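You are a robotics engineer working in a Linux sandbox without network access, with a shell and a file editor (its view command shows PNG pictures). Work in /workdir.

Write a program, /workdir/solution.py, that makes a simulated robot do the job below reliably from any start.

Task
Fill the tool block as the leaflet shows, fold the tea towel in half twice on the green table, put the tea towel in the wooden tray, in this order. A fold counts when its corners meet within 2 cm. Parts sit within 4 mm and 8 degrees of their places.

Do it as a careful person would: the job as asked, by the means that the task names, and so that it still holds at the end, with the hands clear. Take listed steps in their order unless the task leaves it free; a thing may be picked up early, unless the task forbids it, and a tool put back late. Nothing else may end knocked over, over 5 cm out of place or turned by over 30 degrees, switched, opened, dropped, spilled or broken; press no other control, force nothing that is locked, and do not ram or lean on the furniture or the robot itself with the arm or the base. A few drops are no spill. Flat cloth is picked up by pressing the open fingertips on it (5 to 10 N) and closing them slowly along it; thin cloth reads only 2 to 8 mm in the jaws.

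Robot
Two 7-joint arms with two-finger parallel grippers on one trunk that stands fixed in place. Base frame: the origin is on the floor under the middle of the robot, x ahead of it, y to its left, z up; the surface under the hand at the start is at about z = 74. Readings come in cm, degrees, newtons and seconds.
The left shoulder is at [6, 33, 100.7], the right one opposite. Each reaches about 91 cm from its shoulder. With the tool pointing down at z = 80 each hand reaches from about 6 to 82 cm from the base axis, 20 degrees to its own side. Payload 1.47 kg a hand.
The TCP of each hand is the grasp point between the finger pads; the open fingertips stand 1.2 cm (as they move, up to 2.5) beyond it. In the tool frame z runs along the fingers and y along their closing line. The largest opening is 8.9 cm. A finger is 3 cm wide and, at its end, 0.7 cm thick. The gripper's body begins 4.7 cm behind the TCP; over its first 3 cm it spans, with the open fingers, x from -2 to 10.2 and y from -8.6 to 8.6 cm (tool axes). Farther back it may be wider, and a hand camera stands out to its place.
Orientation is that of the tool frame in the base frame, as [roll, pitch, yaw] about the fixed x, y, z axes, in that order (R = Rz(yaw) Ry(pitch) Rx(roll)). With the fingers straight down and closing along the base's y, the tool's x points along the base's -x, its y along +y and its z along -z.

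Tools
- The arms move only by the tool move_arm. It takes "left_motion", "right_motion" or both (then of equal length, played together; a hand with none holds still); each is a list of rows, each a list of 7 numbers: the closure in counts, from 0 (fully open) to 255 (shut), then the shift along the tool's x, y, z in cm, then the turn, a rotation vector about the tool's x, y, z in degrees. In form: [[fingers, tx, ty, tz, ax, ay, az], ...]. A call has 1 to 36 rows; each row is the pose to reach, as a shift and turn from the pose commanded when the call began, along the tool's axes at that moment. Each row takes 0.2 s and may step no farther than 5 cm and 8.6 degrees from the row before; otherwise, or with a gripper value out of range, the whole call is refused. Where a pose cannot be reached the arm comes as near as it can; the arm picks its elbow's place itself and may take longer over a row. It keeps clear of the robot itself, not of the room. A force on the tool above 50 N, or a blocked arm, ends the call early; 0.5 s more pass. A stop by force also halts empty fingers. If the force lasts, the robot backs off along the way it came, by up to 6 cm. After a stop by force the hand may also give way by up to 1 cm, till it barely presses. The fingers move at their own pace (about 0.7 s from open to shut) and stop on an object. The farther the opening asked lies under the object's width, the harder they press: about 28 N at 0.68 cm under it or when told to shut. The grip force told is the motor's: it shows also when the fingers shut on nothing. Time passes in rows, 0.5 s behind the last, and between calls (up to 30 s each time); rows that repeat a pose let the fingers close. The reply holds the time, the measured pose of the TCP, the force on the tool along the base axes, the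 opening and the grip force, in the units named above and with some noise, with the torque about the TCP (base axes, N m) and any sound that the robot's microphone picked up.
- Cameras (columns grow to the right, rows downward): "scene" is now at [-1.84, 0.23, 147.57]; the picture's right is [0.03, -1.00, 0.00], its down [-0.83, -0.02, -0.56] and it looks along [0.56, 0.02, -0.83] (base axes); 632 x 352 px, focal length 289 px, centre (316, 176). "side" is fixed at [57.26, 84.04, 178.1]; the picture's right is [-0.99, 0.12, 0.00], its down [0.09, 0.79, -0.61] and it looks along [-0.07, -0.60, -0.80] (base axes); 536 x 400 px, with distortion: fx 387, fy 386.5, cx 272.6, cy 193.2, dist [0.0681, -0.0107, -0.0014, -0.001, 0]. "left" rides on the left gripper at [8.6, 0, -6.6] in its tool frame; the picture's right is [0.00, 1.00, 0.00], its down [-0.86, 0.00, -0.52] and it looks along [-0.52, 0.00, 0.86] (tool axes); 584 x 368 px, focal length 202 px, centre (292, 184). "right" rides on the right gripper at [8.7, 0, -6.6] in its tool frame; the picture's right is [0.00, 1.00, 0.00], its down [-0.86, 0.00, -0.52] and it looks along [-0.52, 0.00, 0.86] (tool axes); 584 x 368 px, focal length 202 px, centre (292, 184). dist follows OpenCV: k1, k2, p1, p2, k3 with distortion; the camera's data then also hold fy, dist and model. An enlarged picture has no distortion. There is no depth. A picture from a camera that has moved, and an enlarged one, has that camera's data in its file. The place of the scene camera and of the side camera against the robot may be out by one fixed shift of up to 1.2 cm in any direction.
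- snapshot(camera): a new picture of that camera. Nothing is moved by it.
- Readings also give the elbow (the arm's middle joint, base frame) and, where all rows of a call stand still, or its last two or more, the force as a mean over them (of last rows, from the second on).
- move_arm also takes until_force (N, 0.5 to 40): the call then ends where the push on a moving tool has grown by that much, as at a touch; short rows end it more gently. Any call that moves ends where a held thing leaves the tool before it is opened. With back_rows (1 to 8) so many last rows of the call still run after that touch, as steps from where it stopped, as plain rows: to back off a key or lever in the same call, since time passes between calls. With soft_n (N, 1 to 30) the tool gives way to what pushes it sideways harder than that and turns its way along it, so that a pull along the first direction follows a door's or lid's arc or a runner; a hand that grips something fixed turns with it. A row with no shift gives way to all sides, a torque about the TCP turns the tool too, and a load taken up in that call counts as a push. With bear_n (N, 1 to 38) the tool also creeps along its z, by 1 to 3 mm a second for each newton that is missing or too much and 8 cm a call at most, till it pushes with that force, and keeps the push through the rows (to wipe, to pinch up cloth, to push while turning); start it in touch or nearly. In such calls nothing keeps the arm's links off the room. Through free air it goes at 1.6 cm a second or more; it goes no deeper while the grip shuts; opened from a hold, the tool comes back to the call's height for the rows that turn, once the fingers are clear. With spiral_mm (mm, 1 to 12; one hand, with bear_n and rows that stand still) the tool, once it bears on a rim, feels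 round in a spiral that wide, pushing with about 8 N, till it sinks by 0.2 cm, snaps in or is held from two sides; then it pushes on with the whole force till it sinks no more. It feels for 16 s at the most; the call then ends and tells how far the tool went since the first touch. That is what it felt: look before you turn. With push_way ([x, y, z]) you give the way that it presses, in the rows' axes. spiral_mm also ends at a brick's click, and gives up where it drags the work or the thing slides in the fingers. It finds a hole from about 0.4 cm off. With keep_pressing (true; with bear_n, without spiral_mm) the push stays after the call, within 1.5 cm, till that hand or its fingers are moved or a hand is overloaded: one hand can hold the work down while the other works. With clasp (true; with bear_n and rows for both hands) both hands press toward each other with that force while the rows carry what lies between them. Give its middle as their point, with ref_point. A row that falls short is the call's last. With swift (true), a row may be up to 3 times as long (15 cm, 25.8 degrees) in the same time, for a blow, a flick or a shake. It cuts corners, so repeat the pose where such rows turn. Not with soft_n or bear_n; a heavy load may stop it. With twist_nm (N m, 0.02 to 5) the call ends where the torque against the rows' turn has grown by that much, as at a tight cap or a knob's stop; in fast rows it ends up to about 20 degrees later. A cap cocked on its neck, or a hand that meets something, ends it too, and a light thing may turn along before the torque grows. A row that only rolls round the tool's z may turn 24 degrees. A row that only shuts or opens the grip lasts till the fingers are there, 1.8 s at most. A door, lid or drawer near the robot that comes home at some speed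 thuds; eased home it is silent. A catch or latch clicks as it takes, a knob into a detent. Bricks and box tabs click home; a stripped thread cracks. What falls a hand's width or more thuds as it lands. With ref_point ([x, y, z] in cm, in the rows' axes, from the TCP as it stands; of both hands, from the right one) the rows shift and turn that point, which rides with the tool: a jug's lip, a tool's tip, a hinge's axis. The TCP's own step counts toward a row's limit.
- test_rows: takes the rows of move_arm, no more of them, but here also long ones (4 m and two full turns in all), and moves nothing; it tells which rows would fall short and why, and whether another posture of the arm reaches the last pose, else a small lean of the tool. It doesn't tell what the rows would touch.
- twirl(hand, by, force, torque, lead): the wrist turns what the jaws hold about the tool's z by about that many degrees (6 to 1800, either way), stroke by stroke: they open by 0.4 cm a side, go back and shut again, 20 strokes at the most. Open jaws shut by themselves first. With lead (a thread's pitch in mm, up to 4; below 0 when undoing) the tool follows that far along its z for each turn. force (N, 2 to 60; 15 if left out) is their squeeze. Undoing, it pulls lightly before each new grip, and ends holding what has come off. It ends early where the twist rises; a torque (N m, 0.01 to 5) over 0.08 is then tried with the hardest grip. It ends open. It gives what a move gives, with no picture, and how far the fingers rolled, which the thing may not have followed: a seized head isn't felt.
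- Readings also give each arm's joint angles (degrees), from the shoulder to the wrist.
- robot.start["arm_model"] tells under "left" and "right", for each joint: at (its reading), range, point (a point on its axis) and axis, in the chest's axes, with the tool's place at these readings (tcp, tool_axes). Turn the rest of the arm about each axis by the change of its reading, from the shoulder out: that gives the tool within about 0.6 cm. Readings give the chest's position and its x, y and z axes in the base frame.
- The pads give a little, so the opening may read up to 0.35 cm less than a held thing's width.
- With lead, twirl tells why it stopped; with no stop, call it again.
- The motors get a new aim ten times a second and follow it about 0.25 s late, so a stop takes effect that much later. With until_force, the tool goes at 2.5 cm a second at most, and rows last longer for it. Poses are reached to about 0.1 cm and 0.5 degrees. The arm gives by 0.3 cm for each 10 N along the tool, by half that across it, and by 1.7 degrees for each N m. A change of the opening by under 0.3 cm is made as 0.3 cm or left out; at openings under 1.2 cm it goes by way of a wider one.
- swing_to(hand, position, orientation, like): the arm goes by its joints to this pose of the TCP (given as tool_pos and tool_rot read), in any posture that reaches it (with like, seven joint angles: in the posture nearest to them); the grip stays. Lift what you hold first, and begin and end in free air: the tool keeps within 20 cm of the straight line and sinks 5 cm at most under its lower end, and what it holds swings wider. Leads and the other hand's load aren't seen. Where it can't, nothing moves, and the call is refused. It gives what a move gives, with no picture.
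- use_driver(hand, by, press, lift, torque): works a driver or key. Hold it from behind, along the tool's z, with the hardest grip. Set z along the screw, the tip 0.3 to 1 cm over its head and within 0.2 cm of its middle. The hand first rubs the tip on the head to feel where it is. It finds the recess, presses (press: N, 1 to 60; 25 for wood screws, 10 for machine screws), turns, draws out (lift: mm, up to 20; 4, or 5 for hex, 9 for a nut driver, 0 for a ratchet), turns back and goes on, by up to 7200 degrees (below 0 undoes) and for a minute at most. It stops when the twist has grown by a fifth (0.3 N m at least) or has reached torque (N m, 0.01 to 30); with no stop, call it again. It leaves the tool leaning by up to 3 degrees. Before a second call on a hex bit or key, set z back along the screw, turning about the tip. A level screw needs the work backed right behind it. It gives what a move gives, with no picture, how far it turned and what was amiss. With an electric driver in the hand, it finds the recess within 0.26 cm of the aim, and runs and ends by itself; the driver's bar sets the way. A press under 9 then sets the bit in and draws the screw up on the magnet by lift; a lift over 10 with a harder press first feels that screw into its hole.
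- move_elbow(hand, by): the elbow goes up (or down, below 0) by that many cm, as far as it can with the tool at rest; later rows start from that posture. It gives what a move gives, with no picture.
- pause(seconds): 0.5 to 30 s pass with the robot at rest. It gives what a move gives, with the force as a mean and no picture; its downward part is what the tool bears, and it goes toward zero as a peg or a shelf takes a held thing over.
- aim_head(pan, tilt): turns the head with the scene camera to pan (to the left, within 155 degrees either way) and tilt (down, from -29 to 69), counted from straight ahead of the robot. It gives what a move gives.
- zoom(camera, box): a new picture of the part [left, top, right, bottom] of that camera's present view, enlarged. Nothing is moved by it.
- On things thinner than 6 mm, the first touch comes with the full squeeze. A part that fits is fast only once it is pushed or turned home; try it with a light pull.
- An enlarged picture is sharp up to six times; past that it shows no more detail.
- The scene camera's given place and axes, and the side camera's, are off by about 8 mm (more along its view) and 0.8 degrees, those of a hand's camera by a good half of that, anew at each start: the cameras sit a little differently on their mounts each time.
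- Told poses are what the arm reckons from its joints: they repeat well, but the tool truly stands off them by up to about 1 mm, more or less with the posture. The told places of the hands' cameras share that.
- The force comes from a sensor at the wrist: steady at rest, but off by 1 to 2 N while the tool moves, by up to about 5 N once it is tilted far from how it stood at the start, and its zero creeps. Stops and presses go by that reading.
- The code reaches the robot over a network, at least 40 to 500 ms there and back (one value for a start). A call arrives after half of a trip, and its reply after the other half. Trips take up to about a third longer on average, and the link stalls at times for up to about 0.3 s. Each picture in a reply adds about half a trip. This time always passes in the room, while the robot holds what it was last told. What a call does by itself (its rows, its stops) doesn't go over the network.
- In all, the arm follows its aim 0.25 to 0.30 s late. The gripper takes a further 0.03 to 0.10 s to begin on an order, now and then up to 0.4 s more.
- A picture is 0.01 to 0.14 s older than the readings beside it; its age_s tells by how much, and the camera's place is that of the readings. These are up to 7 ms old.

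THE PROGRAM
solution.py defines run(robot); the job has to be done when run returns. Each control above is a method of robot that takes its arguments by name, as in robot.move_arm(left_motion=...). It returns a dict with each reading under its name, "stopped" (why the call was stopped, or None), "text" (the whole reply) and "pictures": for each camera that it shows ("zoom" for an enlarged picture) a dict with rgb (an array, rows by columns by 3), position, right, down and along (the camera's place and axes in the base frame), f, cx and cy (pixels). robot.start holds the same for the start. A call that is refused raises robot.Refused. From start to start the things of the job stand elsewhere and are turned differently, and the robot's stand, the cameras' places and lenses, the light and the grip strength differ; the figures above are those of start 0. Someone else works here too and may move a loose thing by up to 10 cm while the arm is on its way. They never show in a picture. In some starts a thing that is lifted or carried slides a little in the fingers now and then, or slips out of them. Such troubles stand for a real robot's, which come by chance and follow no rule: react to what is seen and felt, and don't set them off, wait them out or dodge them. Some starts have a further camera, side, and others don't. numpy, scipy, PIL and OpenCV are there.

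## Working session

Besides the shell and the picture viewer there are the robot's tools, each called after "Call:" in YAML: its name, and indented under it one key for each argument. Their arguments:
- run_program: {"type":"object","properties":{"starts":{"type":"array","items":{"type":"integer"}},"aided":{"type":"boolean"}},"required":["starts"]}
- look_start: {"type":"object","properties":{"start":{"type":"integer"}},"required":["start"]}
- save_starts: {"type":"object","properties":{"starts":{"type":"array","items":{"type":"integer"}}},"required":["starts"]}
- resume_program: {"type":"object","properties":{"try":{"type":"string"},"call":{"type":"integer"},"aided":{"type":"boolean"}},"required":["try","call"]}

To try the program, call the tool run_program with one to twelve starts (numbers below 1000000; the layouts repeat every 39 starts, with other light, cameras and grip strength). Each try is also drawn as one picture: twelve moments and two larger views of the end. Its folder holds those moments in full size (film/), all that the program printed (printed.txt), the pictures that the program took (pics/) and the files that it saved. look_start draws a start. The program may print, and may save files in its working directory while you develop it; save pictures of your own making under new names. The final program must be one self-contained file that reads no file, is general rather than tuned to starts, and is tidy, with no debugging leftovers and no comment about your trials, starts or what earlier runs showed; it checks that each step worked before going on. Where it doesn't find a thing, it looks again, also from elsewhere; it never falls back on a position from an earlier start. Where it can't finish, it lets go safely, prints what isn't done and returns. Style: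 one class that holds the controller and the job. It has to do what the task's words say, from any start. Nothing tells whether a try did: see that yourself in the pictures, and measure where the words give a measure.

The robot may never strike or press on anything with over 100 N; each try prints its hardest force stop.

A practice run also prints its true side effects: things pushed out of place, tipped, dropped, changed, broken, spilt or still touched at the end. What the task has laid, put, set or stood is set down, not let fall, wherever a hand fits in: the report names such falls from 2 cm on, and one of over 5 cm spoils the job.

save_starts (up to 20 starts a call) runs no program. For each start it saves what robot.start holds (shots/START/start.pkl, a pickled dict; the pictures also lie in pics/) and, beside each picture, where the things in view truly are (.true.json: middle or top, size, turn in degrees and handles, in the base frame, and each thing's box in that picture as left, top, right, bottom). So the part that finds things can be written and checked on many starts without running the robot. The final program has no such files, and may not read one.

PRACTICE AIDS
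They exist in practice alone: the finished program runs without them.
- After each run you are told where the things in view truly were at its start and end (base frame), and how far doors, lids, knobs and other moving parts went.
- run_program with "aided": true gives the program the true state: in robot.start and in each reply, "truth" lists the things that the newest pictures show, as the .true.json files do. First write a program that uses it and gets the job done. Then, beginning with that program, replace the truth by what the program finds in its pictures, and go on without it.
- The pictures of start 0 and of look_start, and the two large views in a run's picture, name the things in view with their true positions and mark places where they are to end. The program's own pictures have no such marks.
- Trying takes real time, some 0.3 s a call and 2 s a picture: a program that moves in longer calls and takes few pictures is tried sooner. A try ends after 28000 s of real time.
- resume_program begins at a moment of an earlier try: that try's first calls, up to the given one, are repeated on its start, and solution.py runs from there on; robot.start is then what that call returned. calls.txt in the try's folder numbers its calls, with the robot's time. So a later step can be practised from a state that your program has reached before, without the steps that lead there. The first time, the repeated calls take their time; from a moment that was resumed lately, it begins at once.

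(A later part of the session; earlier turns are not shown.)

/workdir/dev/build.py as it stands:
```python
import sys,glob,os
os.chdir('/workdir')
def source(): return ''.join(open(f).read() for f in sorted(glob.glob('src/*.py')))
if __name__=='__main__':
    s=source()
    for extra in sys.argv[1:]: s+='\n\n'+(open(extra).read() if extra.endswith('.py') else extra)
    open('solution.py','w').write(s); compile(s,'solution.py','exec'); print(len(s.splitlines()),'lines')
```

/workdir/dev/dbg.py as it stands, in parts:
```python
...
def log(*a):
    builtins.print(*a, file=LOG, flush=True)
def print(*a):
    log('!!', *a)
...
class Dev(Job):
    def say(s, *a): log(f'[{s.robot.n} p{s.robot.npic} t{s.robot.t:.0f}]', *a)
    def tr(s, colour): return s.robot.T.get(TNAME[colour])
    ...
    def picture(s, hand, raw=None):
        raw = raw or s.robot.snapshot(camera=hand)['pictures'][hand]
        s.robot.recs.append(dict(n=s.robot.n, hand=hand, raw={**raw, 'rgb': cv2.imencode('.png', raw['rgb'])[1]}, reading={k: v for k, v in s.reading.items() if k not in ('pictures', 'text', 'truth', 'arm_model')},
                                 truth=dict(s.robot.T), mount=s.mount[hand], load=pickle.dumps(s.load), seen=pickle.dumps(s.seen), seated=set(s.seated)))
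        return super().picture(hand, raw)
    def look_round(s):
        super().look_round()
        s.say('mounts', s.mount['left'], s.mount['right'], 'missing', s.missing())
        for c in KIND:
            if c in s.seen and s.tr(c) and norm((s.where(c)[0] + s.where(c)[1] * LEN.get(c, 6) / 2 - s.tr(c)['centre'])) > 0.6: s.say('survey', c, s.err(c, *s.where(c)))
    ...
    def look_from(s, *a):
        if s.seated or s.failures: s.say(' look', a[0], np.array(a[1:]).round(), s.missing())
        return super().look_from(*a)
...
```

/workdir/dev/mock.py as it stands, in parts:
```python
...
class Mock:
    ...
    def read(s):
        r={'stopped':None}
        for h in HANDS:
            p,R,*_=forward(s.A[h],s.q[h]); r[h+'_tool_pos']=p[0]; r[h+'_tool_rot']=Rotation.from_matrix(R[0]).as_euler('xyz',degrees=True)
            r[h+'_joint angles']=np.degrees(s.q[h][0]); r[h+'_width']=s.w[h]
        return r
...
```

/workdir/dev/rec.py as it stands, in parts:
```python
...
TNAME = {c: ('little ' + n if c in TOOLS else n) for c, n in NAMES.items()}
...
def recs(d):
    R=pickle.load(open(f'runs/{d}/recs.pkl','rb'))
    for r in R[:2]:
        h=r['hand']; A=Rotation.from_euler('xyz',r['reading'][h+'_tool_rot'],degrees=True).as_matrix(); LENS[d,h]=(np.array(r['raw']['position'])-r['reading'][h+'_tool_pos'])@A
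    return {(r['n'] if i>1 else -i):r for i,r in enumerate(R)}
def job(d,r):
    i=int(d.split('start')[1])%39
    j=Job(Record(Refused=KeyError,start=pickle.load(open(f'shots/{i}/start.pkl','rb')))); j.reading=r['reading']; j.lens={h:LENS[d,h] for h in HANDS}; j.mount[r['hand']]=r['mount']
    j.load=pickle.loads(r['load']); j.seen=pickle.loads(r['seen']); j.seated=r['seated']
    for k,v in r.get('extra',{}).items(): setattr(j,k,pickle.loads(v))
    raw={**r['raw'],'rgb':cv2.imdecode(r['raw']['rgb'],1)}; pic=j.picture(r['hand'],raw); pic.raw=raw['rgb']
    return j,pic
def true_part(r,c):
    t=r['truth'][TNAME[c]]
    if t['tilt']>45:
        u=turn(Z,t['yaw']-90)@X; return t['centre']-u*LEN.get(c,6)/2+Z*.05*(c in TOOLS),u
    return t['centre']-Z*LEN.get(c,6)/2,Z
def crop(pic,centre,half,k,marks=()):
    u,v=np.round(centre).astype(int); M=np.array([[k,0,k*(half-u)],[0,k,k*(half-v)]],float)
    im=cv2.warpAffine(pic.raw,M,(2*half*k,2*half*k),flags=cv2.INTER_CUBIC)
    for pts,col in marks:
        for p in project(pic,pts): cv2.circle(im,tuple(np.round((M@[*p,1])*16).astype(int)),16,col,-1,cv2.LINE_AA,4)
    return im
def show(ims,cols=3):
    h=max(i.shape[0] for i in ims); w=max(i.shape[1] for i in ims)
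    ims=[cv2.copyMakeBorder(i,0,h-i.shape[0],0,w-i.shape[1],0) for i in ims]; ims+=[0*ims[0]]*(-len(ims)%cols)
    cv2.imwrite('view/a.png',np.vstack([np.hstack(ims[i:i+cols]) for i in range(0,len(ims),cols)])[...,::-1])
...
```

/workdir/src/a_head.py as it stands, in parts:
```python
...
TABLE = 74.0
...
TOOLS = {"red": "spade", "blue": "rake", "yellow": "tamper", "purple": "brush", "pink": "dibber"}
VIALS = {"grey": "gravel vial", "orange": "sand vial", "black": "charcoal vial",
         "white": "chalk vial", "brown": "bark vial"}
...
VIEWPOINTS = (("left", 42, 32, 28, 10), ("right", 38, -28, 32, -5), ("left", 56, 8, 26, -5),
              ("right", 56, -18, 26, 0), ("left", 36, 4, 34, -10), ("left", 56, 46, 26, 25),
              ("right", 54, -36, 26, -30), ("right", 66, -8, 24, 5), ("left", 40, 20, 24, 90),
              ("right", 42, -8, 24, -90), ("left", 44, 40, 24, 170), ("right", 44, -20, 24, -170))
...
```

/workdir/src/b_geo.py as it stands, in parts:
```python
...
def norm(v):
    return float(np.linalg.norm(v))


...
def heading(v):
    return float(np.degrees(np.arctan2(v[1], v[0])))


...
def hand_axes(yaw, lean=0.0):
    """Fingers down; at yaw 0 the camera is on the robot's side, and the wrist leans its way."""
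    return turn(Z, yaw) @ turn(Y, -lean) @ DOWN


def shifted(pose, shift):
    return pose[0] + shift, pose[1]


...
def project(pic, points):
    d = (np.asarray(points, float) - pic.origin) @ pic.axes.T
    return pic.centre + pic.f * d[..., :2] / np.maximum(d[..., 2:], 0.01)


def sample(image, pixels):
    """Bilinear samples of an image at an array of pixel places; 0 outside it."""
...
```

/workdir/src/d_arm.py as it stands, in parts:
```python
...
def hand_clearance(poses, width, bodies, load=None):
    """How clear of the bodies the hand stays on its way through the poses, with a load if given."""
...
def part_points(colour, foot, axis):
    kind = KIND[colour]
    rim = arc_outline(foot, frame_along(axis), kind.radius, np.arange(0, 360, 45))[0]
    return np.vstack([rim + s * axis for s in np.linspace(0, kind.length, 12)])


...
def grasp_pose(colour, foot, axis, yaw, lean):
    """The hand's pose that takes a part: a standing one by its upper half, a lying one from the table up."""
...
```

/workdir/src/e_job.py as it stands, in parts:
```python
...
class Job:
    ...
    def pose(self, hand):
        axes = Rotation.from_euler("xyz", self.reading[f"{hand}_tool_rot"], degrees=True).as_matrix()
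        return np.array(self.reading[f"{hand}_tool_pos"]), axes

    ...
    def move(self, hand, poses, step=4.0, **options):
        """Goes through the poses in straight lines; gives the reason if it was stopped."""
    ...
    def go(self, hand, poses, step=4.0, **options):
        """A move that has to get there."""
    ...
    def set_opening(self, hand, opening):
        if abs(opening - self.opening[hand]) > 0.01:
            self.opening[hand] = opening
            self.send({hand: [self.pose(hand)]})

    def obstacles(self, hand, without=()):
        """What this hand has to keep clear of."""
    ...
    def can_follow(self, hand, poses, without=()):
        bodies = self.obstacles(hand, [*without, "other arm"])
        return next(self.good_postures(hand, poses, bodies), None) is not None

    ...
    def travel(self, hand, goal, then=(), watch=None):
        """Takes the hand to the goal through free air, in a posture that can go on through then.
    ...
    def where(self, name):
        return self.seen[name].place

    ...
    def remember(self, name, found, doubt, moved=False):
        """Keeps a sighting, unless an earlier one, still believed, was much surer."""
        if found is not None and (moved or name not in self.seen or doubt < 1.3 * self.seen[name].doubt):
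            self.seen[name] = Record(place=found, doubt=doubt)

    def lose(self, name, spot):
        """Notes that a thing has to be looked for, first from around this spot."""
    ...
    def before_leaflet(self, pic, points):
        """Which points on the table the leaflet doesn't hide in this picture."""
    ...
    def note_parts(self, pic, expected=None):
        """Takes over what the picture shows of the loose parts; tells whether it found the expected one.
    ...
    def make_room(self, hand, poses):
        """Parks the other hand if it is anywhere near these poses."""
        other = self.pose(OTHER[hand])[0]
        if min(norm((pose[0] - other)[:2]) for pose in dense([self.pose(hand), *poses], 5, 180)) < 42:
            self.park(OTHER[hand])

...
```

```bash
cd /workdir && cat > dev/exp_drop.py <<'E'
def MAIN(job):
    job.look_round()
    rng = np.random.default_rng(int(abs(job.where('block')[0]) * 1000))
    tw = np.array(job.robot.T['tea towel']['centre'])
    spots = [np.array([tw[0] + a + rng.uniform(-2, 2), tw[1] + b + rng.uniform(-2, 2), TABLE]) for a, b in ((-2, -12), (-2, 0), (-2, 12), (10, -7), (10, 7))]
    order = list(VIALS); rng.shuffle(order)
    for c, spot in zip(order, spots):
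        try:
            t = job.tr(c); foot = np.array(t['centre']) - 3 * Z
            hand = 'left' if foot[1] > -3 else 'right'
            out = heading(foot - job.arms[hand].points[0])
            bodies = job.obstacles(hand, [c, 'other arm'])
            for aside, lean in product(rng.permutation([0, 30, -30, 60, -60]), (0, 15, 30)):
                g = grasp_pose(c, foot, Z, out + aside, lean)
                if hand_clearance([shifted(g, 5.5 * Z), g, shifted(g, 8 * Z)], 4.6, bodies[1:]) > 0.4 and job.can_follow(hand, [shifted(g, 5.5 * Z), g, shifted(g, 8 * Z)], [c]): break
            else: continue
            job.make_room(hand, [g, (spot, g[1])]); job.set_opening(hand, 4.6)
            job.travel(hand, shifted(g, 5.5 * Z), [g]); job.seen.pop(c, None)
            job.go(hand, [g], 1.0); job.set_opening(hand, 0); job.move(hand, [shifted(g, 10 * Z)], 2.0)
            lying = rng.random() < (0.65 if c in ('white', 'grey') else 0.5)
            yaw = heading(spot - job.arms[hand].points[0]) + rng.uniform(-70, 70)
            p = spot + (g[0] - foot) * Z
            end = (p + (2.5 if lying else 0.25) * Z, hand_axes(yaw, lean + (42 if lying and lean < 20 else -42 if lying else 0)))
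            job.move(hand, [(p + 10 * Z, hand_axes(yaw, lean)), shifted(end, 5 * Z), end], 2.5); job.set_opening(hand, 5)
            job.move(hand, [shifted(job.pose(hand), 12 * Z)], 3.0)
            job.robot.snapshot(camera='scene'); job.picture(hand); job.remember(c, (np.array(job.tr(c)['centre']) * (1, 1, 0) + TABLE * Z, Z), 1)
            job.say('dropped', c, lying, job.tr(c))
        except Exception as e: job.say('fail', c, e)
    job.say('VIEWS'); job.robot.snapshot(camera='scene')
    for hand, x, y, height, yaw in [VIEWPOINTS[k] for k in (1, 2, 3, 4)]:
        try: job.look_from(hand, x, y, height, yaw); job.say('view')
        except Exception as e: job.say('fail', e)
    for c in VIALS:
        t = job.tr(c); mid = np.array(t['centre']); hand = 'left' if mid[1] > -8 else 'right'
        out = heading(mid - job.arms[hand].points[0])
        try:
            job.leads = []; job.lose('x', mid + (*rng.uniform(-6, 6, 2), 0)); job.look_from(*job.leads[rng.integers(3)]); job.say('view')
        except Exception as e: job.say('fail', c, e)
        for k in range(2 if c in ('white', 'grey') else 1):
            try:
                lean = rng.choice([0, 15, 30] if t['tilt'] < 45 else [0, 25, -20, -40])
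                goal = (mid * (1, 1, 0) + (TABLE + (13 if t['tilt'] < 45 else 9.5)) * Z, hand_axes(out + rng.uniform(-60, 60), lean))
                job.make_room(hand, [goal]); job.set_opening(hand, 4.9); job.travel(hand, goal)
                job.picture(hand); job.say('HOVER', c)
            except Exception as e: job.say('fail', c, e)
E
python dev/build.py dev/dbg.py dev/exp_drop.py
```

```text
2286 lines
```

Call:
run_program:
  starts: [27310,27313,27304,27319,27321,27326,27335,27336,27338,27301]
  aided: true

```text
start 27310: the program ran to its end; ended at 255 s after 122 calls; force stops 0; side effects: none; picture: runs/074_start27310/film.png
truly, at the start (base frame, cm): tool block middle [58.4, 25.4, 76.0], turned -86.0 degrees; little spade middle [40.5, 24.9, 74.7], turned -175.0 degrees; little rake middle [30.4, 25.9, 74.7], turned -173.0 degrees; little tamper middle [45.3, 23.1, 74.7], turned -180.0 degrees; little brush middle [35.7, 23.7, 74.7], turned -178.0 degrees; little dibber middle [49.5, 17.4, 74.7], turned -171.0 degrees; gravel vial middle [61.7, -5.4, 77.0], turned -170.0 degrees; sand vial middle [76.2, -5.6, 77.0], turned -76.0 degrees; charcoal vial middle [79.6, -18.9, 77.0], turned -17.0 degrees; chalk vial middle [73.9, -18.1, 77.0], turned -21.0 degrees; bark vial middle [65.0, 5.0, 77.0], turned -136.0 degrees; tea towel middle [42.8, -14.1, 74.1], its own corners [[27.4, -34.1, 74.1], [55.6, -35.1, 74.1], [57.5, 5.1, 74.1], [29.4, 6.1, 74.1]], 100% lying open; green table top [66.5, -10.0, 74.0], turned 90.0 degrees; wooden tray top [57.1, -48.0, 74.5], turned 105.0 degrees; wooden tray middle [57.1, -48.0, 75.4], turned -75.0 degrees
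truly, at the end (base frame, cm): tool block middle [58.4, 25.4, 76.0], turned -86.0 degrees; little spade middle [40.5, 24.9, 74.7], turned -175.0 degrees; little rake middle [30.4, 25.9, 74.7], turned -173.0 degrees; little tamper middle [45.3, 23.1, 74.7], turned -180.0 degrees; little brush middle [35.7, 23.7, 74.7], turned -178.0 degrees; little dibber middle [49.5, 17.4, 74.7], turned -171.0 degrees; gravel vial middle [40.3, -24.2, 77.1], turned 166.0 degrees; sand vial middle [39.0, -2.2, 77.1], turned -25.0 degrees; charcoal vial middle [39.4, -10.3, 75.5], turned 37.0 degrees; chalk vial middle [73.9, -18.1, 77.0], turned -21.0 degrees; bark vial middle [53.8, -18.9, 77.1], turned -173.0 degrees; tea towel middle [42.8, -14.1, 74.1], its own corners [[27.4, -34.1, 74.1], [55.6, -35.1, 74.1], [57.5, 5.1, 74.1], [29.4, 6.1, 74.1]], 100% lying open; green table top [66.5, -10.0, 74.0], turned 90.0 degrees; wooden tray top [57.1, -48.0, 74.5], turned 105.0 degrees; wooden tray middle [57.1, -48.0, 75.4], turned -75.0 degrees; folded yellow t-shirt middle [51.5, 66.8, 77.1], turned -89.0 degrees

start 27313: the program ran to its end; ended at 254 s after 118 calls; force stops 0; side effects: tb charcoal broken; picture: runs/074_start27313/film.png
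truly, at the start (base frame, cm): tool block middle [61.2, 33.7, 76.0], turned -95.0 degrees; little spade middle [40.6, 33.1, 74.7], turned -174.0 degrees; little rake middle [30.3, 33.5, 74.7], turned 179.0 degrees; little tamper middle [46.7, 32.9, 74.7], turned -178.0 degrees; little brush middle [35.2, 30.0, 74.7], turned -179.0 degrees; little dibber middle [51.4, 36.3, 74.7], turned -172.0 degrees; gravel vial middle [60.6, -15.9, 77.0], turned -104.0 degrees; sand vial middle [66.6, 4.1, 77.0], turned -116.0 degrees; charcoal vial middle [79.4, -12.7, 77.0], turned -67.0 degrees; chalk vial middle [70.7, -4.4, 77.0], turned 144.0 degrees; bark vial middle [66.5, 11.0, 77.0], turned -49.0 degrees; tea towel middle [45.9, 0.5, 74.1], its own corners [[31.2, -20.0, 74.1], [59.2, -19.9, 74.1], [60.1, 20.0, 74.1], [32.0, 20.2, 74.1]], 100% lying open; green table top [66.5, 0.0, 74.0], turned 90.0 degrees; wooden tray top [46.0, -41.9, 74.5], turned 78.0 degrees; wooden tray middle [46.0, -41.9, 75.4], turned -102.0 degrees
truly, at the end (base frame, cm): tool block middle [61.2, 33.7, 76.0], turned -95.0 degrees; little spade middle [40.6, 33.1, 74.7], turned -174.0 degrees; little rake middle [30.3, 33.5, 74.7], turned 179.0 degrees; little tamper middle [46.7, 32.9, 74.7], turned -178.0 degrees; little brush middle [35.2, 30.0, 74.7], turned -179.0 degrees; little dibber middle [51.4, 36.3, 74.7], turned -172.0 degrees; gravel vial middle [44.7, -8.8, 77.1], turned -13.0 degrees; sand vial middle [56.3, 9.1, 75.5], turned -106.0 degrees; charcoal vial middle [-720.9, 434.2, -5997.1], turned 153.0 degrees; chalk vial middle [53.7, -4.8, 75.5], turned 70.0 degrees; bark vial middle [44.3, 13.5, 77.1], turned -89.0 degrees; tea towel middle [45.9, 0.5, 74.1],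 its own corners [[31.2, -20.0, 74.1], [59.2, -19.9, 74.1], [60.1, 19.9, 74.1], [32.0, 20.2, 74.1]], 100% lying open; green table top [66.5, 0.0, 74.0], turned 90.0 degrees; wooden tray top [46.0, -41.9, 74.5], turned 78.0 degrees; wooden tray middle [46.0, -41.9, 75.4], turned -102.0 degrees

start 27304: the program ran to its end; ended at 301 s after 125 calls; force stops 0; side effects: none; picture: runs/074_start27304/film.png
truly, at the start (base frame, cm): tool block middle [54.5, 37.8, 76.0], turned 87.0 degrees; little spade middle [34.8, 27.3, 74.7], turned -178.0 degrees; little rake middle [26.6, 23.7, 74.7], turned 172.0 degrees; little tamper middle [40.1, 21.5, 74.7], turned -173.0 degrees; little brush middle [31.1, 26.4, 74.7], turned -180.0 degrees; little dibber middle [45.2, 22.4, 74.7], turned -173.0 degrees; gravel vial middle [67.9, 1.3, 77.0], turned -177.0 degrees; sand vial middle [57.4, -9.8, 77.0], turned -55.0 degrees; charcoal vial middle [62.7, -11.6, 77.0], turned -173.0 degrees; chalk vial middle [59.9, 7.2, 77.0], turned 33.0 degrees; bark vial middle [61.5, -2.4, 77.0], turned -97.0 degrees; tea towel middle [37.3, -9.1, 74.1], its own corners [[23.1, -30.0, 74.1], [51.2, -29.3, 74.1], [50.8, 10.9, 74.1], [22.7, 10.3, 74.1]], 100% lying open; green table top [61.5, -5.0, 74.0], turned 90.0 degrees; wooden tray top [39.9, -47.5, 74.5], turned 107.0 degrees; tool block leaflet middle [76.2, 30.0, 87.3], turned -85.0 degrees; wooden tray middle [39.9, -47.5, 75.4], turned -73.0 degrees
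truly, at the end (base frame, cm): tool block middle [54.5, 37.8, 76.0], turned 87.0 degrees; little spade middle [34.8, 27.3, 74.7], turned -178.0 degrees; little rake middle [26.6, 23.7, 74.7], turned 172.0 degrees; little tamper middle [40.1, 21.5, 74.7], turned -173.0 degrees; little brush middle [31.1, 26.4, 74.7], turned -180.0 degrees; little dibber middle [45.2, 22.4, 74.7], turned -173.0 degrees; gravel vial middle [67.9, 1.3, 77.0], turned -177.0 degrees; sand vial middle [48.5, -3.9, 77.1], turned -64.0 degrees; charcoal vial middle [55.6, -15.2, 75.5], turned 104.0 degrees; chalk vial middle [35.1, 1.8, 75.5], turned 107.0 degrees; bark vial middle [35.0, -20.2, 75.6], turned -142.0 degrees; tea towel middle [37.3, -9.1, 74.1], its own corners [[23.2, -30.0, 74.1], [51.1, -29.3, 74.1], [50.8, 10.9, 74.1], [22.7, 10.2, 74.1]], 100% lying open; green table top [61.5, -5.0, 74.0], turned 90.0 degrees; wooden tray top [39.9, -47.5, 74.5], turned 107.0 degrees; wooden tray middle [39.9, -47.5, 75.4], turned -73.0 degrees; folded yellow t-shirt middle [46.5, 71.8, 77.1], turned -89.0 degrees

start 27319: the program ran to its end; ended at 236 s after 115 calls; force stops 0; side effects: none; picture: runs/074_start27319/film.png
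truly, at the start (base frame, cm): tool block middle [56.0, 37.7, 76.0], turned 77.0 degrees; little spade middle [35.4, 29.0, 74.7], turned 179.0 degrees; little rake middle [26.1, 29.4, 74.7], turned 173.0 degrees; little tamper middle [39.7, 33.1, 74.7], turned 177.0 degrees; little brush middle [31.4, 27.9, 74.7], turned 177.0 degrees; little dibber middle [44.8, 30.7, 74.7], turned 171.0 degrees; gravel vial middle [59.6, 6.3, 77.0], turned -90.0 degrees; sand vial middle [55.7, -17.0, 77.0], turned 14.0 degrees; charcoal vial middle [57.1, -10.1, 77.0], turned 66.0 degrees; chalk vial middle [69.0, -0.8, 77.0], turned -44.0 degrees; bark vial middle [59.9, -0.4, 77.0], turned -65.0 degrees; tea towel middle [37.8, -9.8, 74.1], its own corners [[23.0, -30.3, 74.1], [51.2, -30.4, 74.1], [51.9, 9.8, 74.1], [23.8, 10.0, 74.1]], 100% lying open; green table top [61.5, -5.0, 74.0], turned 90.0 degrees; wooden tray top [45.0, -46.7, 74.5], turned 107.0 degrees; tool block leaflet middle [77.7, 24.8, 87.3], turned -89.0 degrees
truly, at the end (base frame, cm): tool block middle [56.0, 37.7, 76.0], turned 77.0 degrees; little spade middle [35.4, 29.0, 74.7], turned 179.0 degrees; little rake middle [26.1, 29.4, 74.7], turned 173.0 degrees; little tamper middle [39.7, 33.1, 74.7], turned 177.0 degrees; little brush middle [31.4, 27.9, 74.7], turned 177.0 degrees; little dibber middle [44.8, 30.7, 74.7], turned 171.0 degrees; gravel vial middle [33.9, 4.7, 75.5], turned -97.0 degrees; sand vial middle [49.5, -1.6, 77.1], turned 30.0 degrees; charcoal vial middle [48.5, -15.4, 77.1], turned 112.0 degrees; chalk vial middle [69.0, -0.8, 77.0], turned -44.0 degrees; bark vial middle [37.8, -11.5, 77.1], turned -26.0 degrees; tea towel middle [37.8, -9.8, 74.1], its own corners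 [[23.0, -30.3, 74.1], [51.2, -30.4, 74.1], [51.9, 9.8, 74.1], [23.8, 10.0, 74.1]], 100% lying open; green table top [61.5, -5.0, 74.0], turned 90.0 degrees; wooden tray top [45.0, -46.7, 74.5], turned 107.0 degrees; folded yellow t-shirt middle [46.5, 71.8, 77.1], turned -89.0 degrees; wooden tray middle [45.0, -46.7, 75.4], turned -73.0 degrees

start 27321: the program ran to its end; ended at 166 s after 85 calls; force stops 0; side effects: none; picture: runs/074_start27321/film.png
truly, at the start (base frame, cm): tool block middle [58.6, 27.5, 76.0], turned -85.0 degrees; little spade middle [40.1, 30.1, 74.7], turned -177.0 degrees; little rake middle [30.9, 32.2, 74.7], turned -178.0 degrees; little tamper middle [45.3, 31.7, 74.7], turned 179.0 degrees; little brush middle [36.1, 26.4, 74.7], turned -180.0 degrees; little dibber middle [49.4, 26.8, 74.7], turned -177.0 degrees; gravel vial middle [72.2, 6.2, 77.0], turned -147.0 degrees; sand vial middle [66.0, 3.1, 77.0], turned -88.0 degrees; charcoal vial middle [72.3, -1.3, 77.0], turned 81.0 degrees; chalk vial middle [62.8, -9.8, 77.0], turned 0.0 degrees; bark vial middle [65.4, -2.4, 77.0], turned -53.0 degrees; tea towel middle [44.7, -8.4, 74.1], its own corners [[29.9, -28.8, 74.1], [58.0, -29.1, 74.1], [58.9, 11.2, 74.1], [30.7, 11.4, 74.1]], 100% lying open; green table top [66.5, -5.0, 74.0], turned 90.0 degrees; wooden tray top [56.5, -43.7, 74.5], turned 86.0 degrees; wooden tray middle [56.5, -43.7, 75.4], turned -94.0 degrees
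truly, at the end (base frame, cm): tool block middle [58.6, 27.5, 76.0], turned -85.0 degrees; little spade middle [40.1, 30.1, 74.7], turned -177.0 degrees; little rake middle [30.9, 32.2, 74.7], turned -178.0 degrees; little tamper middle [45.3, 31.7, 74.7], turned 179.0 degrees; little brush middle [36.1, 26.4, 74.7], turned -180.0 degrees; little dibber middle [49.4, 26.8, 74.7], turned -177.0 degrees; gravel vial middle [72.2, 6.2, 77.0], turned -147.0 degrees; sand vial middle [48.6, -13.0, 77.1], turned -42.0 degrees; charcoal vial middle [72.3, -1.3, 77.0], turned 81.0 degrees; chalk vial middle [62.8, -9.8, 77.0], turned 0.0 degrees; bark vial middle [65.4, -2.4, 77.0], turned -53.0 degrees; tea towel middle [44.7, -8.4, 74.1], its own corners [[29.9, -28.8, 74.1], [58.0, -29.1, 74.1], [58.9, 11.2, 74.1], [30.7, 11.4, 74.1]], 100% lying open; green table top [66.5, -5.0, 74.0], turned 90.0 degrees; wooden tray top [56.5, -43.7, 74.5], turned 86.0 degrees; tool block leaflet middle [88.8, 18.3, 87.3], turned -98.0 degrees; wooden tray middle [56.5, -43.7, 75.4], turned -94.0 degrees

start 27326: the program ran to its end; ended at 265 s after 124 calls; force stops 0; side effects: none; picture: runs/074_start27326/film.png
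truly, at the start (base frame, cm): tool block middle [57.7, 21.3, 76.0], turned -81.0 degrees; little spade middle [34.8, 18.0, 74.7], turned -179.0 degrees; little rake middle [26.1, 20.1, 74.7], turned 175.0 degrees; little tamper middle [39.8, 19.4, 74.7], turned 172.0 degrees; little brush middle [30.9, 18.0, 74.7], turned 178.0 degrees; little dibber middle [45.8, 19.2, 74.7], turned -167.0 degrees; gravel vial middle [41.9, 6.4, 77.0], turned 57.0 degrees; sand vial middle [58.5, -13.9, 77.0], turned 145.0 degrees; charcoal vial middle [59.0, -28.1, 77.0], turned -125.0 degrees; chalk vial middle [56.2, -7.5, 77.0], turned 77.0 degrees; bark vial middle [71.6, -18.4, 77.0], turned 84.0 degrees; tea towel middle [39.7, -18.4, 74.1], its own corners [[24.8, -38.9, 74.1], [53.0, -39.1, 74.1], [53.9, 1.2, 74.1], [25.7, 1.4, 74.1]], 100% lying open; green table top [61.5, -15.0, 74.0], turned 90.0 degrees; wooden tray top [41.6, -56.6, 74.5], turned 75.0 degrees; tool block leaflet middle [84.1, 7.9, 87.3], turned -97.0 degrees; wooden tray middle [41.6, -56.6, 75.4], turned -105.0 degrees
truly, at the end (base frame, cm): tool block middle [57.7, 21.3, 76.0], turned -81.0 degrees; little spade middle [34.8, 18.0, 74.7], turned -179.0 degrees; little rake middle [26.1, 20.1, 74.7], turned 175.0 degrees; little tamper middle [39.8, 19.4, 74.7], turned 172.0 degrees; little brush middle [30.9, 18.0, 74.7], turned 178.0 degrees; little dibber middle [45.8, 19.2, 74.7], turned -167.0 degrees; gravel vial middle [33.7, 8.1, 77.0], turned 108.0 degrees; sand vial middle [48.8, -11.5, 77.1], turned 148.0 degrees; charcoal vial middle [36.9, -6.6, 75.5], turned -41.0 degrees; chalk vial middle [36.0, -33.5, 75.5], turned 124.0 degrees; bark vial middle [49.8, -25.8, 77.1],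 turned 63.0 degrees; tea towel middle [39.7, -18.4, 74.1], its own corners [[24.8, -38.9, 74.1], [53.0, -39.1, 74.1], [53.9, 1.2, 74.1], [25.7, 1.4, 74.1]], 100% lying open; green table top [61.5, -15.0, 74.0], turned 90.0 degrees; wooden tray top [41.6, -56.6, 74.5], turned 75.0 degrees; folded yellow t-shirt middle [46.5, 61.8, 77.1], turned -89.0 degrees; wooden tray middle [41.6, -56.6, 75.4], turned -105.0 degrees

start 27335: the program ran to its end; ended at 253 s after 113 calls; force stops 0; side effects: tb sand broken; picture: runs/074_start27335/film.png
truly, at the start (base frame, cm): tool block middle [65.0, 27.4, 76.0], turned -86.0 degrees; little spade middle [45.8, 22.9, 74.7], turned 174.0 degrees; little rake middle [35.7, 16.1, 74.7], turned -176.0 degrees; little tamper middle [52.0, 21.0, 74.7], turned -176.0 degrees; little brush middle [41.0, 20.2, 74.7], turned -176.0 degrees; little dibber middle [56.0, 20.4, 74.7], turned -178.0 degrees; gravel vial middle [73.2, -14.5, 77.0], turned 165.0 degrees; sand vial middle [56.4, 9.1, 77.0], turned 159.0 degrees; charcoal vial middle [67.3, -25.8, 77.0], turned 18.0 degrees; chalk vial middle [70.4, -8.1, 77.0], turned -143.0 degrees; bark vial middle [68.6, 4.6, 77.0], turned -99.0 degrees; tea towel middle [49.7, -13.4, 74.1], its own corners [[34.9, -33.8, 74.1], [63.0, -34.1, 74.1], [63.9, 6.2, 74.1], [35.7, 6.4, 74.1]], 100% lying open; green table top [71.5, -10.0, 74.0], turned 90.0 degrees; wooden tray top [54.7, -51.2, 74.5], turned 112.0 degrees; wooden tray middle [54.7, -51.2, 75.4], turned -68.0 degrees
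truly, at the end (base frame, cm): tool block middle [65.0, 27.4, 76.0], turned -86.0 degrees; little spade middle [45.8, 22.9, 74.7], turned 174.0 degrees; little rake middle [35.7, 16.1, 74.7], turned -176.0 degrees; little tamper middle [52.0, 21.0, 74.7], turned -176.0 degrees; little brush middle [41.0, 20.2, 74.7], turned -176.0 degrees; little dibber middle [56.0, 20.4, 74.7], turned -178.0 degrees; gravel vial middle [60.6, -20.9, 77.1], turned -130.0 degrees; sand vial middle [-713.8, 322.0, -6000.0], turned -155.0 degrees; charcoal vial middle [67.3, -25.8, 77.0], turned 18.0 degrees; chalk vial middle [48.4, -12.2, 77.1], turned 161.0 degrees; bark vial middle [49.5, -1.7, 77.1], turned -93.0 degrees; tea towel middle [49.7, -13.4, 74.1], its own corners [[34.9, -33.8, 74.1], [63.0, -34.1, 74.1], [63.9, 6.2, 74.1], [35.7, 6.4, 74.1]], 100% lying open; green table top [71.5, -10.0, 74.0], turned 90.0 degrees; wooden tray top [54.7, -51.2, 74.5], turned 112.0 degrees; wooden tray middle [54.7, -51.2, 75.4], turned -68.0 degrees; tool block leaflet middle [88.9, 16.0, 87.3], turned -97.0 degrees

start 27336: the program ran to its end; ended at 140 s after 63 calls; force stops 0; side effects: tb gravel is still touched; picture: runs/074_start27336/film.png
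truly, at the start (base frame, cm): tool block middle [59.3, 41.0, 76.0], turned -93.0 degrees; little spade middle [40.5, 35.2, 74.7], turned 179.0 degrees; little rake middle [30.0, 37.6, 74.7], turned 175.0 degrees; little tamper middle [44.8, 39.0, 74.7], turned -180.0 degrees; little brush middle [35.8, 35.1, 74.7], turned 177.0 degrees; little dibber middle [50.0, 42.7, 74.7], turned -175.0 degrees; gravel vial middle [73.9, -8.9, 77.0], turned 11.0 degrees; sand vial middle [62.5, 14.4, 77.0], turned -50.0 degrees; charcoal vial middle [70.4, 5.9, 77.0], turned 170.0 degrees; chalk vial middle [70.3, -1.1, 77.0], turned 3.0 degrees; bark vial middle [69.8, 18.7, 77.0], turned 55.0 degrees; tea towel middle [44.9, 4.0, 74.1], its own corners [[29.9, -16.4, 74.1], [58.1, -16.7, 74.1], [59.2, 23.5, 74.1], [31.0, 23.9, 74.1]], 100% lying open; green table top [66.5, 5.0, 74.0], turned 90.0 degrees; wooden tray top [49.5, -38.3, 74.5], turned 74.0 degrees
truly, at the end (base frame, cm): tool block middle [59.3, 41.0, 76.0], turned -93.0 degrees; little spade middle [40.5, 35.2, 74.7], turned 179.0 degrees; little rake middle [30.0, 37.6, 74.7], turned 175.0 degrees; little tamper middle [44.8, 39.0, 74.7], turned -180.0 degrees; little brush middle [35.8, 35.1, 74.7], turned 177.0 degrees; little dibber middle [50.0, 42.7, 74.7], turned -175.0 degrees; gravel vial middle [58.9, -4.0, 91.8], turned 85.0 degrees; sand vial middle [43.1, 5.8, 75.5], turned -154.0 degrees; charcoal vial middle [44.8, 15.0, 77.1], turned -116.0 degrees; chalk vial middle [41.2, -6.0, 75.5], turned -120.0 degrees; bark vial middle [69.8, 18.7, 77.0], turned 55.0 degrees; tea towel middle [44.9, 4.0, 74.1], its own corners [[29.9, -16.4, 74.1], [58.1, -16.7, 74.1], [59.2, 23.5, 74.1], [31.0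, 23.9, 74.1]], 100% lying open; green table top [66.5, 5.0, 74.0], turned 90.0 degrees; wooden tray top [49.5, -38.3, 74.5], turned 74.0 degrees; wooden tray middle [49.5, -38.3, 75.4], turned -106.0 degrees

start 27338: the program ran to its end; ended at 244 s after 118 calls; force stops 0; side effects: none; picture: runs/074_start27338/film.png
truly, at the start (base frame, cm): tool block middle [60.8, 29.8, 76.0], turned -94.0 degrees; little spade middle [40.9, 24.0, 74.7], turned 173.0 degrees; little rake middle [30.8, 33.6, 74.7], turned -179.0 degrees; little tamper middle [47.4, 28.6, 74.7], turned -168.0 degrees; little brush middle [35.5, 24.6, 74.7], turned -177.0 degrees; little dibber middle [52.9, 24.9, 74.7], turned -179.0 degrees; gravel vial middle [64.3, 6.2, 77.0], turned -100.0 degrees; sand vial middle [62.7, -14.7, 77.0], turned -114.0 degrees; charcoal vial middle [70.2, 1.6, 77.0], turned -23.0 degrees; chalk vial middle [62.0, -3.1, 77.0], turned -110.0 degrees; bark vial middle [65.3, 13.9, 77.0], turned 89.0 degrees; tea towel middle [42.5, -6.3, 74.1], its own corners [[27.1, -26.3, 74.1], [55.2, -27.3, 74.1], [57.3, 12.9, 74.1], [29.1, 13.9, 74.1]], 100% lying open; green table top [66.5, -5.0, 74.0], turned 90.0 degrees; wooden tray top [48.7, -48.8, 74.5], turned 70.0 degrees
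truly, at the end (base frame, cm): tool block middle [60.8, 29.8, 76.0], turned -94.0 degrees; little spade middle [40.9, 24.0, 74.7], turned 173.0 degrees; little rake middle [30.8, 33.6, 74.7], turned -179.0 degrees; little tamper middle [47.4, 28.6, 74.7], turned -168.0 degrees; little brush middle [35.5, 24.6, 74.7], turned -177.0 degrees; little dibber middle [52.9, 24.9, 74.7], turned -179.0 degrees; gravel vial middle [39.7, -4.3, 77.1], turned -129.0 degrees; sand vial middle [52.6, 1.1, 75.5], turned 16.0 degrees; charcoal vial middle [39.3, 6.6, 75.5], turned 85.0 degrees; chalk vial middle [52.8, -14.2, 77.1], turned 142.0 degrees; bark vial middle [39.5, -16.5, 77.1], turned -20.0 degrees; tea towel middle [42.5, -6.3, 74.1], its own corners [[27.1, -26.3, 74.1], [55.2, -27.3, 74.1], [57.2, 12.9, 74.1], [29.1, 13.9, 74.1]], 100% lying open; green table top [66.5, -5.0, 74.0], turned 90.0 degrees; wooden tray top [48.7, -48.8, 74.5], turned 70.0 degrees; wooden tray middle [48.7, -48.8, 75.4], turned -110.0 degrees; folded yellow t-shirt middle [51.5, 71.8, 77.1], turned -89.0 degrees

start 27301: the program ran to its end; ended at 283 s after 131 calls; force stops 0; side effects: none; picture: runs/074_start27301/film.png
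truly, at the start (base frame, cm): tool block middle [61.5, 37.5, 76.0], turned -90.0 degrees; little spade middle [40.7, 29.3, 74.7], turned 171.0 degrees; little rake middle [31.8, 28.1, 74.7], turned 173.0 degrees; little tamper middle [45.3, 33.1, 74.7], turned -180.0 degrees; little brush middle [36.1, 31.4, 74.7], turned -180.0 degrees; little dibber middle [50.0, 26.7, 74.7], turned 167.0 degrees; gravel vial middle [78.3, -8.0, 77.0], turned -59.0 degrees; sand vial middle [63.2, -1.7, 77.0], turned -170.0 degrees; charcoal vial middle [73.3, -16.0, 77.0], turned 92.0 degrees; chalk vial middle [69.7, 6.4, 77.0], turned 8.0 degrees; bark vial middle [69.9, -1.0, 77.0], turned 100.0 degrees; tea towel middle [43.7, -1.8, 74.1], its own corners [[27.3, -21.0, 74.1], [55.3, -23.4, 74.1], [59.4, 16.6, 74.1], [31.3, 19.1, 74.1]], 100% lying open; green table top [66.5, 0.0, 74.0], turned 90.0 degrees; wooden tray top [46.1, -38.8, 74.5], turned 99.0 degrees; wooden tray middle [46.1, -38.8, 75.4], turned -81.0 degrees; tool block leaflet middle [78.3, 31.2, 87.3], turned -90.0 degrees
truly, at the end (base frame, cm): tool block middle [61.5, 37.5, 76.0], turned -90.0 degrees; little spade middle [40.7, 29.3, 74.7], turned 171.0 degrees; little rake middle [31.8, 28.1, 74.7], turned 173.0 degrees; little tamper middle [45.3, 33.1, 74.7], turned -180.0 degrees; little brush middle [36.1, 31.4, 74.7], turned -180.0 degrees; little dibber middle [50.0, 26.7, 74.7], turned 167.0 degrees; gravel vial middle [83.6, -11.3, 75.5], turned -123.0 degrees; sand vial middle [42.9, -15.4, 77.1], turned 121.0 degrees; charcoal vial middle [43.6, 0.3, 77.1], turned 26.0 degrees; chalk vial middle [53.4, -10.8, 75.5], turned -153.0 degrees; bark vial middle [55.1, 5.2, 77.1], turned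 83.0 degrees; tea towel middle [43.7, -1.8, 74.1], its own corners [[27.3, -21.0, 74.1], [55.4, -23.4, 74.1], [59.4, 16.6, 74.1], [31.3, 19.1, 74.1]], 100% lying open; green table top [66.5, 0.0, 74.0], turned 90.0 degrees; wooden tray top [46.1, -38.8, 74.5], turned 99.0 degrees; wooden tray middle [46.1, -38.8, 75.4], turned -81.0 degrees; tool block leaflet middle [78.3, 31.2, 87.3], turned -90.0 degrees
```

```bash
cd /workdir && cat > dev/tset.py <<'E'
exec(open('dev/rec.py').read())
import re
def cases(runs=('074','073_start27321','066_start2342[56]','033','071_start27307','057_start195[13][78]')):
    for d in sorted(sum([glob.glob(f'runs/{k}*') for k in runs],[])):
        d=d[5:]; R=recs(d); L=open(f'runs/{d}/log.txt').read()
        m=re.search(r'\[(\d+) p\d+ t\d+\] VIEWS',L); first=int(m[1]) if m else 0
        hov={int(a):c for a,c in re.findall(r'\[(\d+) p\d+ t\d+\] HOVER (\w+)',L)}
        for n,r in R.items():
            if n<=first or r['raw']['f']>210: continue
            if not m and not any(r['truth'].get(TNAME[c],{}).get('tilt',0)>45 for c in VIALS): continue
            if any(pickle.loads(r['load']).values()): continue
            yield d,n,r,hov.get(n)
def on_towel(r,c):
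    poly=np.ascontiguousarray(np.array(r['truth']['tea towel']['own_corners'],np.float32)[:,:2])
    return cv2.pointPolygonTest(poly,tuple(map(float,r['truth'][TNAME[c]]['centre'][:2])),True)>-1
def visible(j,pic,r,c):
    t=r['truth'].get(TNAME[c])
    if not t or not 75<t['centre'][2]<77.6 or c in r['seated']: return False
    f,a=true_part(r,c)
    return sample(pic.free,project(pic,part_points(c,f,a))).min()>.99 and norm(f-pic.origin)<42 and j.before_leaflet(pic,f[None])[0]
E
cat > /tmp/v.py <<'E'
exec(open('dev/tset.py').read())
ims=[];cnt=Counter()
for d,n,r,h in cases(('074',)):
    j,pic=job(d,r)
    for c in ('white','grey'):
        if visible(j,pic,r,c) and on_towel(r,c) and cnt[d,c,bool(h==c)]<(2 if h==c else 1):
            cnt[d,c,bool(h==c)]+=1
            f,a=true_part(r,c); im=crop(pic,project(pic,f+3*a),55,2); cv2.putText(im,f'{d[-2:]} {n} {c}',(2,12),0,.45,(0,0,255),1); ims.append(im)
print(len(ims)); show(ims[:40],8)
E
python /tmp/v.py
```

```text
29
```

View /workdir/view/a.png

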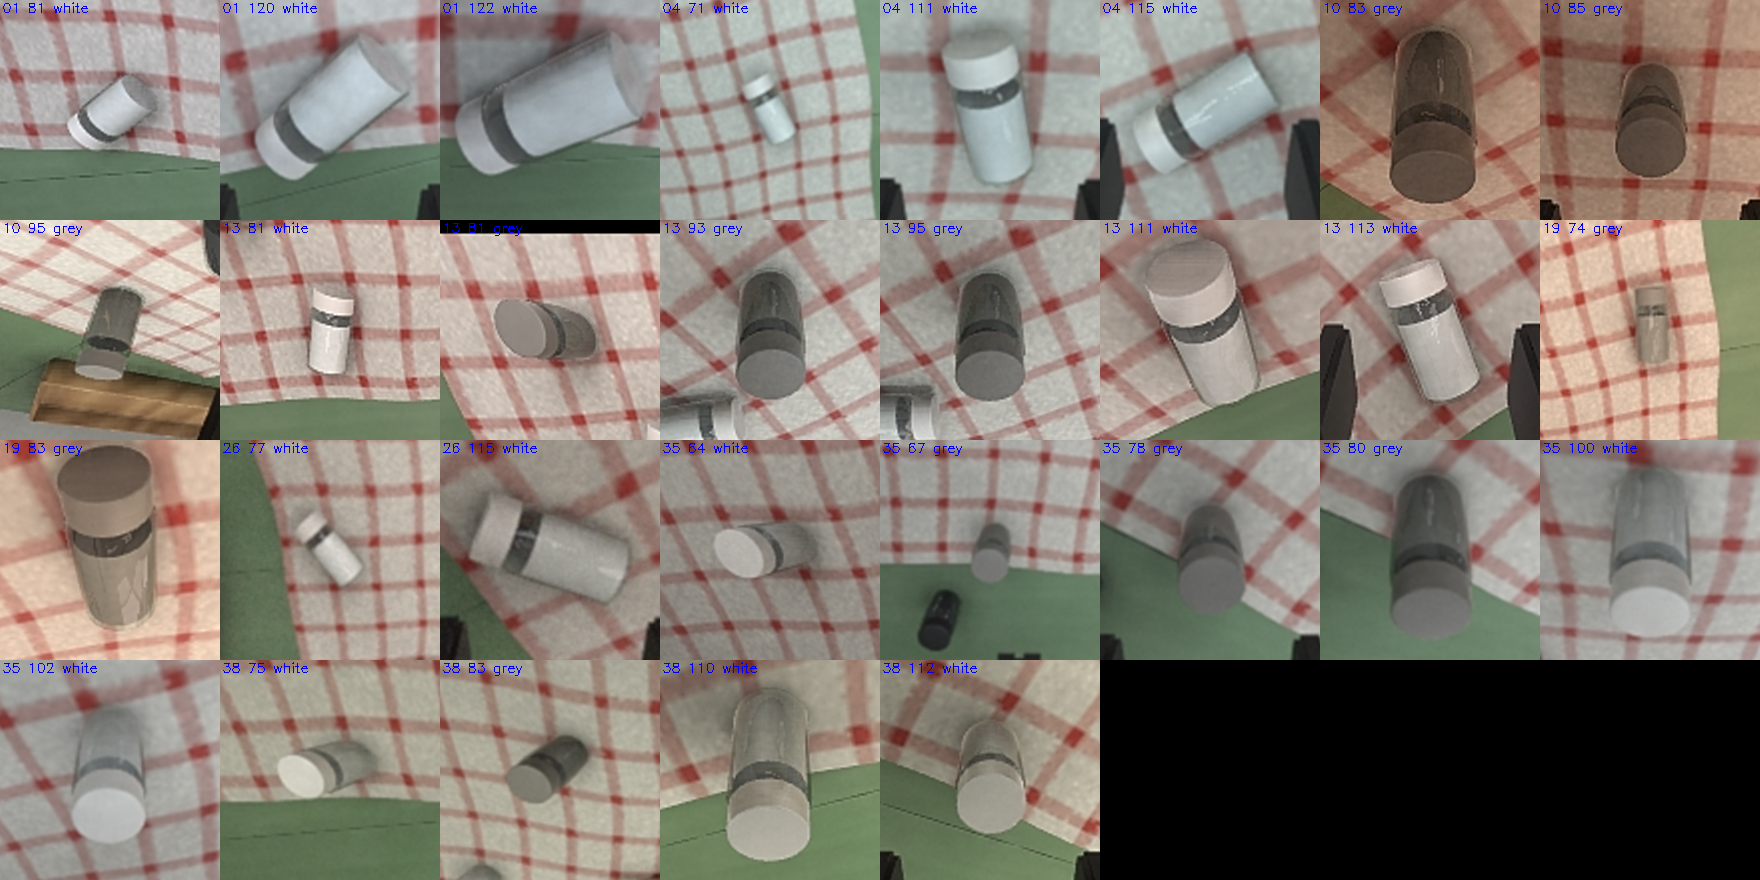

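```bash
cd /workdir && cat > dev/ttest.py <<'E'
exec(open('dev/tset.py').read())
import time
part=int(sys.argv[1]); out=[]; t0=time.time()
C=list(cases(tuple(sys.argv[2:]) or ('074','073_start27321','066_start2342[56]','071_start27307','057_start195[13][78]')))
for d,n,r,h in C[part::2]:
    j,pic=job(d,r)
    if h is None and not d.startswith('074'):
        L=open(f'runs/{d}/log.txt').read()
    j.seen={k:v for k,v in j.seen.items() if k not in VIALS}; j.seated|=TOOLS.keys() if not d.startswith('074') else set()
    for c in VIALS: j.failures[c]=1
    j.note_parts(pic)
    for c in VIALS.keys()-j.seated:
        if TNAME[c] not in r['truth']: continue
        f,a=true_part(r,c); vis=visible(j,pic,r,c)
        e=None
        if c in j.seen:
            F,A=j.where(c); e=norm(F+3*A-f-3*a); ang=np.degrees(np.arccos(np.clip(A@a,-1,1)))
        res='miss' if e is None else 'false' if e>1 or ang>15 else 'ok'
        out.append(dict(d=d,n=n,c=c,vis=vis,res=res,e=e,ang=e and ang,towel=on_towel(r,c),lying=a[2]<.5,hover=h==c))
pickle.dump(out,open(f'/tmp/tt{part}.pkl','wb')); print(len(C[part::2]),'pics',time.time()-t0)
E
cat > dev/tsum.py <<'E'
import pickle,numpy as np,sys
from collections import Counter,defaultdict
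O=sum([pickle.load(open(f'/tmp/tt{k}.pkl','rb')) for k in (0,1)],[])
G=defaultdict(list)
for o in O:
    if o['vis'] or o['res']=='false': G[o['c'],'towel' if o['towel'] else 'table','lying' if o['lying'] else 'up'].append(o)
for k in sorted(G):
    g=G[k]; ok=[o for o in g if o['res']=='ok']
    print(*k, dict(Counter(o['res']+('' if o['vis'] else '(hidden)') for o in g)), 'hover',dict(Counter(o['res'] for o in g if o['hover'])), 'err', np.percentile([o['e'] for o in ok],[50,100]).round(2) if ok else '', 'ang',round(max(o['ang'] for o in ok)) if ok else '')
if len(sys.argv)>1:
    for o in O:
        if o['res']=='false' or o['res']=='miss' and o['vis']: print(o['d'],o['n'],o['c'],o['res'],'towel'*o['towel'],'lying'*int(o['lying']),'hover'*o['hover'],o['e'] and (round(o['e'],1),round(o['ang'])),'' if o['vis'] else 'hidden')
E
cat > dev/tt.sh <<'E'
export OMP_NUM_THREADS=1
python dev/ttest.py 0 "$@" & python dev/ttest.py 1 "$@"; wait; python dev/tsum.py
E
time sh dev/tt.sh
```

```text
96 pics 348.45046734809875
96 pics 383.53521490097046
black table lying {'ok': 3, 'miss': 5, 'false(hidden)': 1} hover {} err [0.13 0.3 ] ang 2
black table up {'ok': 14, 'false(hidden)': 9, 'miss': 1} hover {'ok': 2} err [0.12 0.38] ang 0
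black towel lying {'false': 12, 'miss': 1, 'ok': 7, 'false(hidden)': 4} hover {'false': 2, 'ok': 1} err [0.1  0.21] ang 2
black towel up {'ok': 12, 'false': 1} hover {'ok': 2} err [0.15 0.44] ang 0
brown table lying {'false(hidden)': 2} hover {} err  ang 
brown table up {'miss': 1, 'false(hidden)': 6, 'ok': 13} hover {'ok': 1} err [0.12 0.24] ang 0
brown towel lying {'ok': 5, 'false(hidden)': 1} hover {'ok': 1} err [0.19 0.22] ang 1
brown towel up {'ok': 41, 'false(hidden)': 1, 'miss': 1} hover {'ok': 7} err [0.14 0.55] ang 0
grey table lying {'false(hidden)': 6} hover {} err  ang 
grey table up {'ok': 18, 'miss': 3, 'false(hidden)': 9} hover {'ok': 6} err [0.16 0.4 ] ang 0
grey towel lying {'false': 1, 'miss': 5, 'ok': 2} hover {'ok': 1} err [0.14 0.18] ang 3
grey towel up {'ok': 22, 'miss': 3, 'false(hidden)': 5, 'false': 1} hover {'ok': 6} err [0.16 0.57] ang 0
orange table up {'false(hidden)': 1, 'ok': 3, 'miss': 1} hover {} err [0.26 0.53] ang 0
orange towel lying {'ok': 7, 'false': 3, 'miss': 2} hover {'miss': 1} err [0.18 0.58] ang 8
orange towel up {'ok': 40, 'miss': 2} hover {'ok': 6} err [0.15 0.53] ang 0
white table lying {'miss': 14, 'ok': 2, 'false': 2} hover {} err [0.02 0.03] ang 0
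white table up {'false(hidden)': 8, 'miss': 5, 'ok': 17} hover {'miss': 2, 'ok': 4} err [0.17 0.35] ang 0
white towel lying {'miss': 25, 'false(hidden)': 11, 'false': 17, 'ok': 1} hover {'miss': 5, 'false': 2} err [0.2 0.2] ang 5
white towel up {'false': 2, 'miss': 8, 'ok': 3, 'false(hidden)': 2} hover {'miss': 3, 'ok': 1} err [0.13 0.22] ang 0
real	6m24.613s
user	12m2.371s
sys	0m1.777s
```

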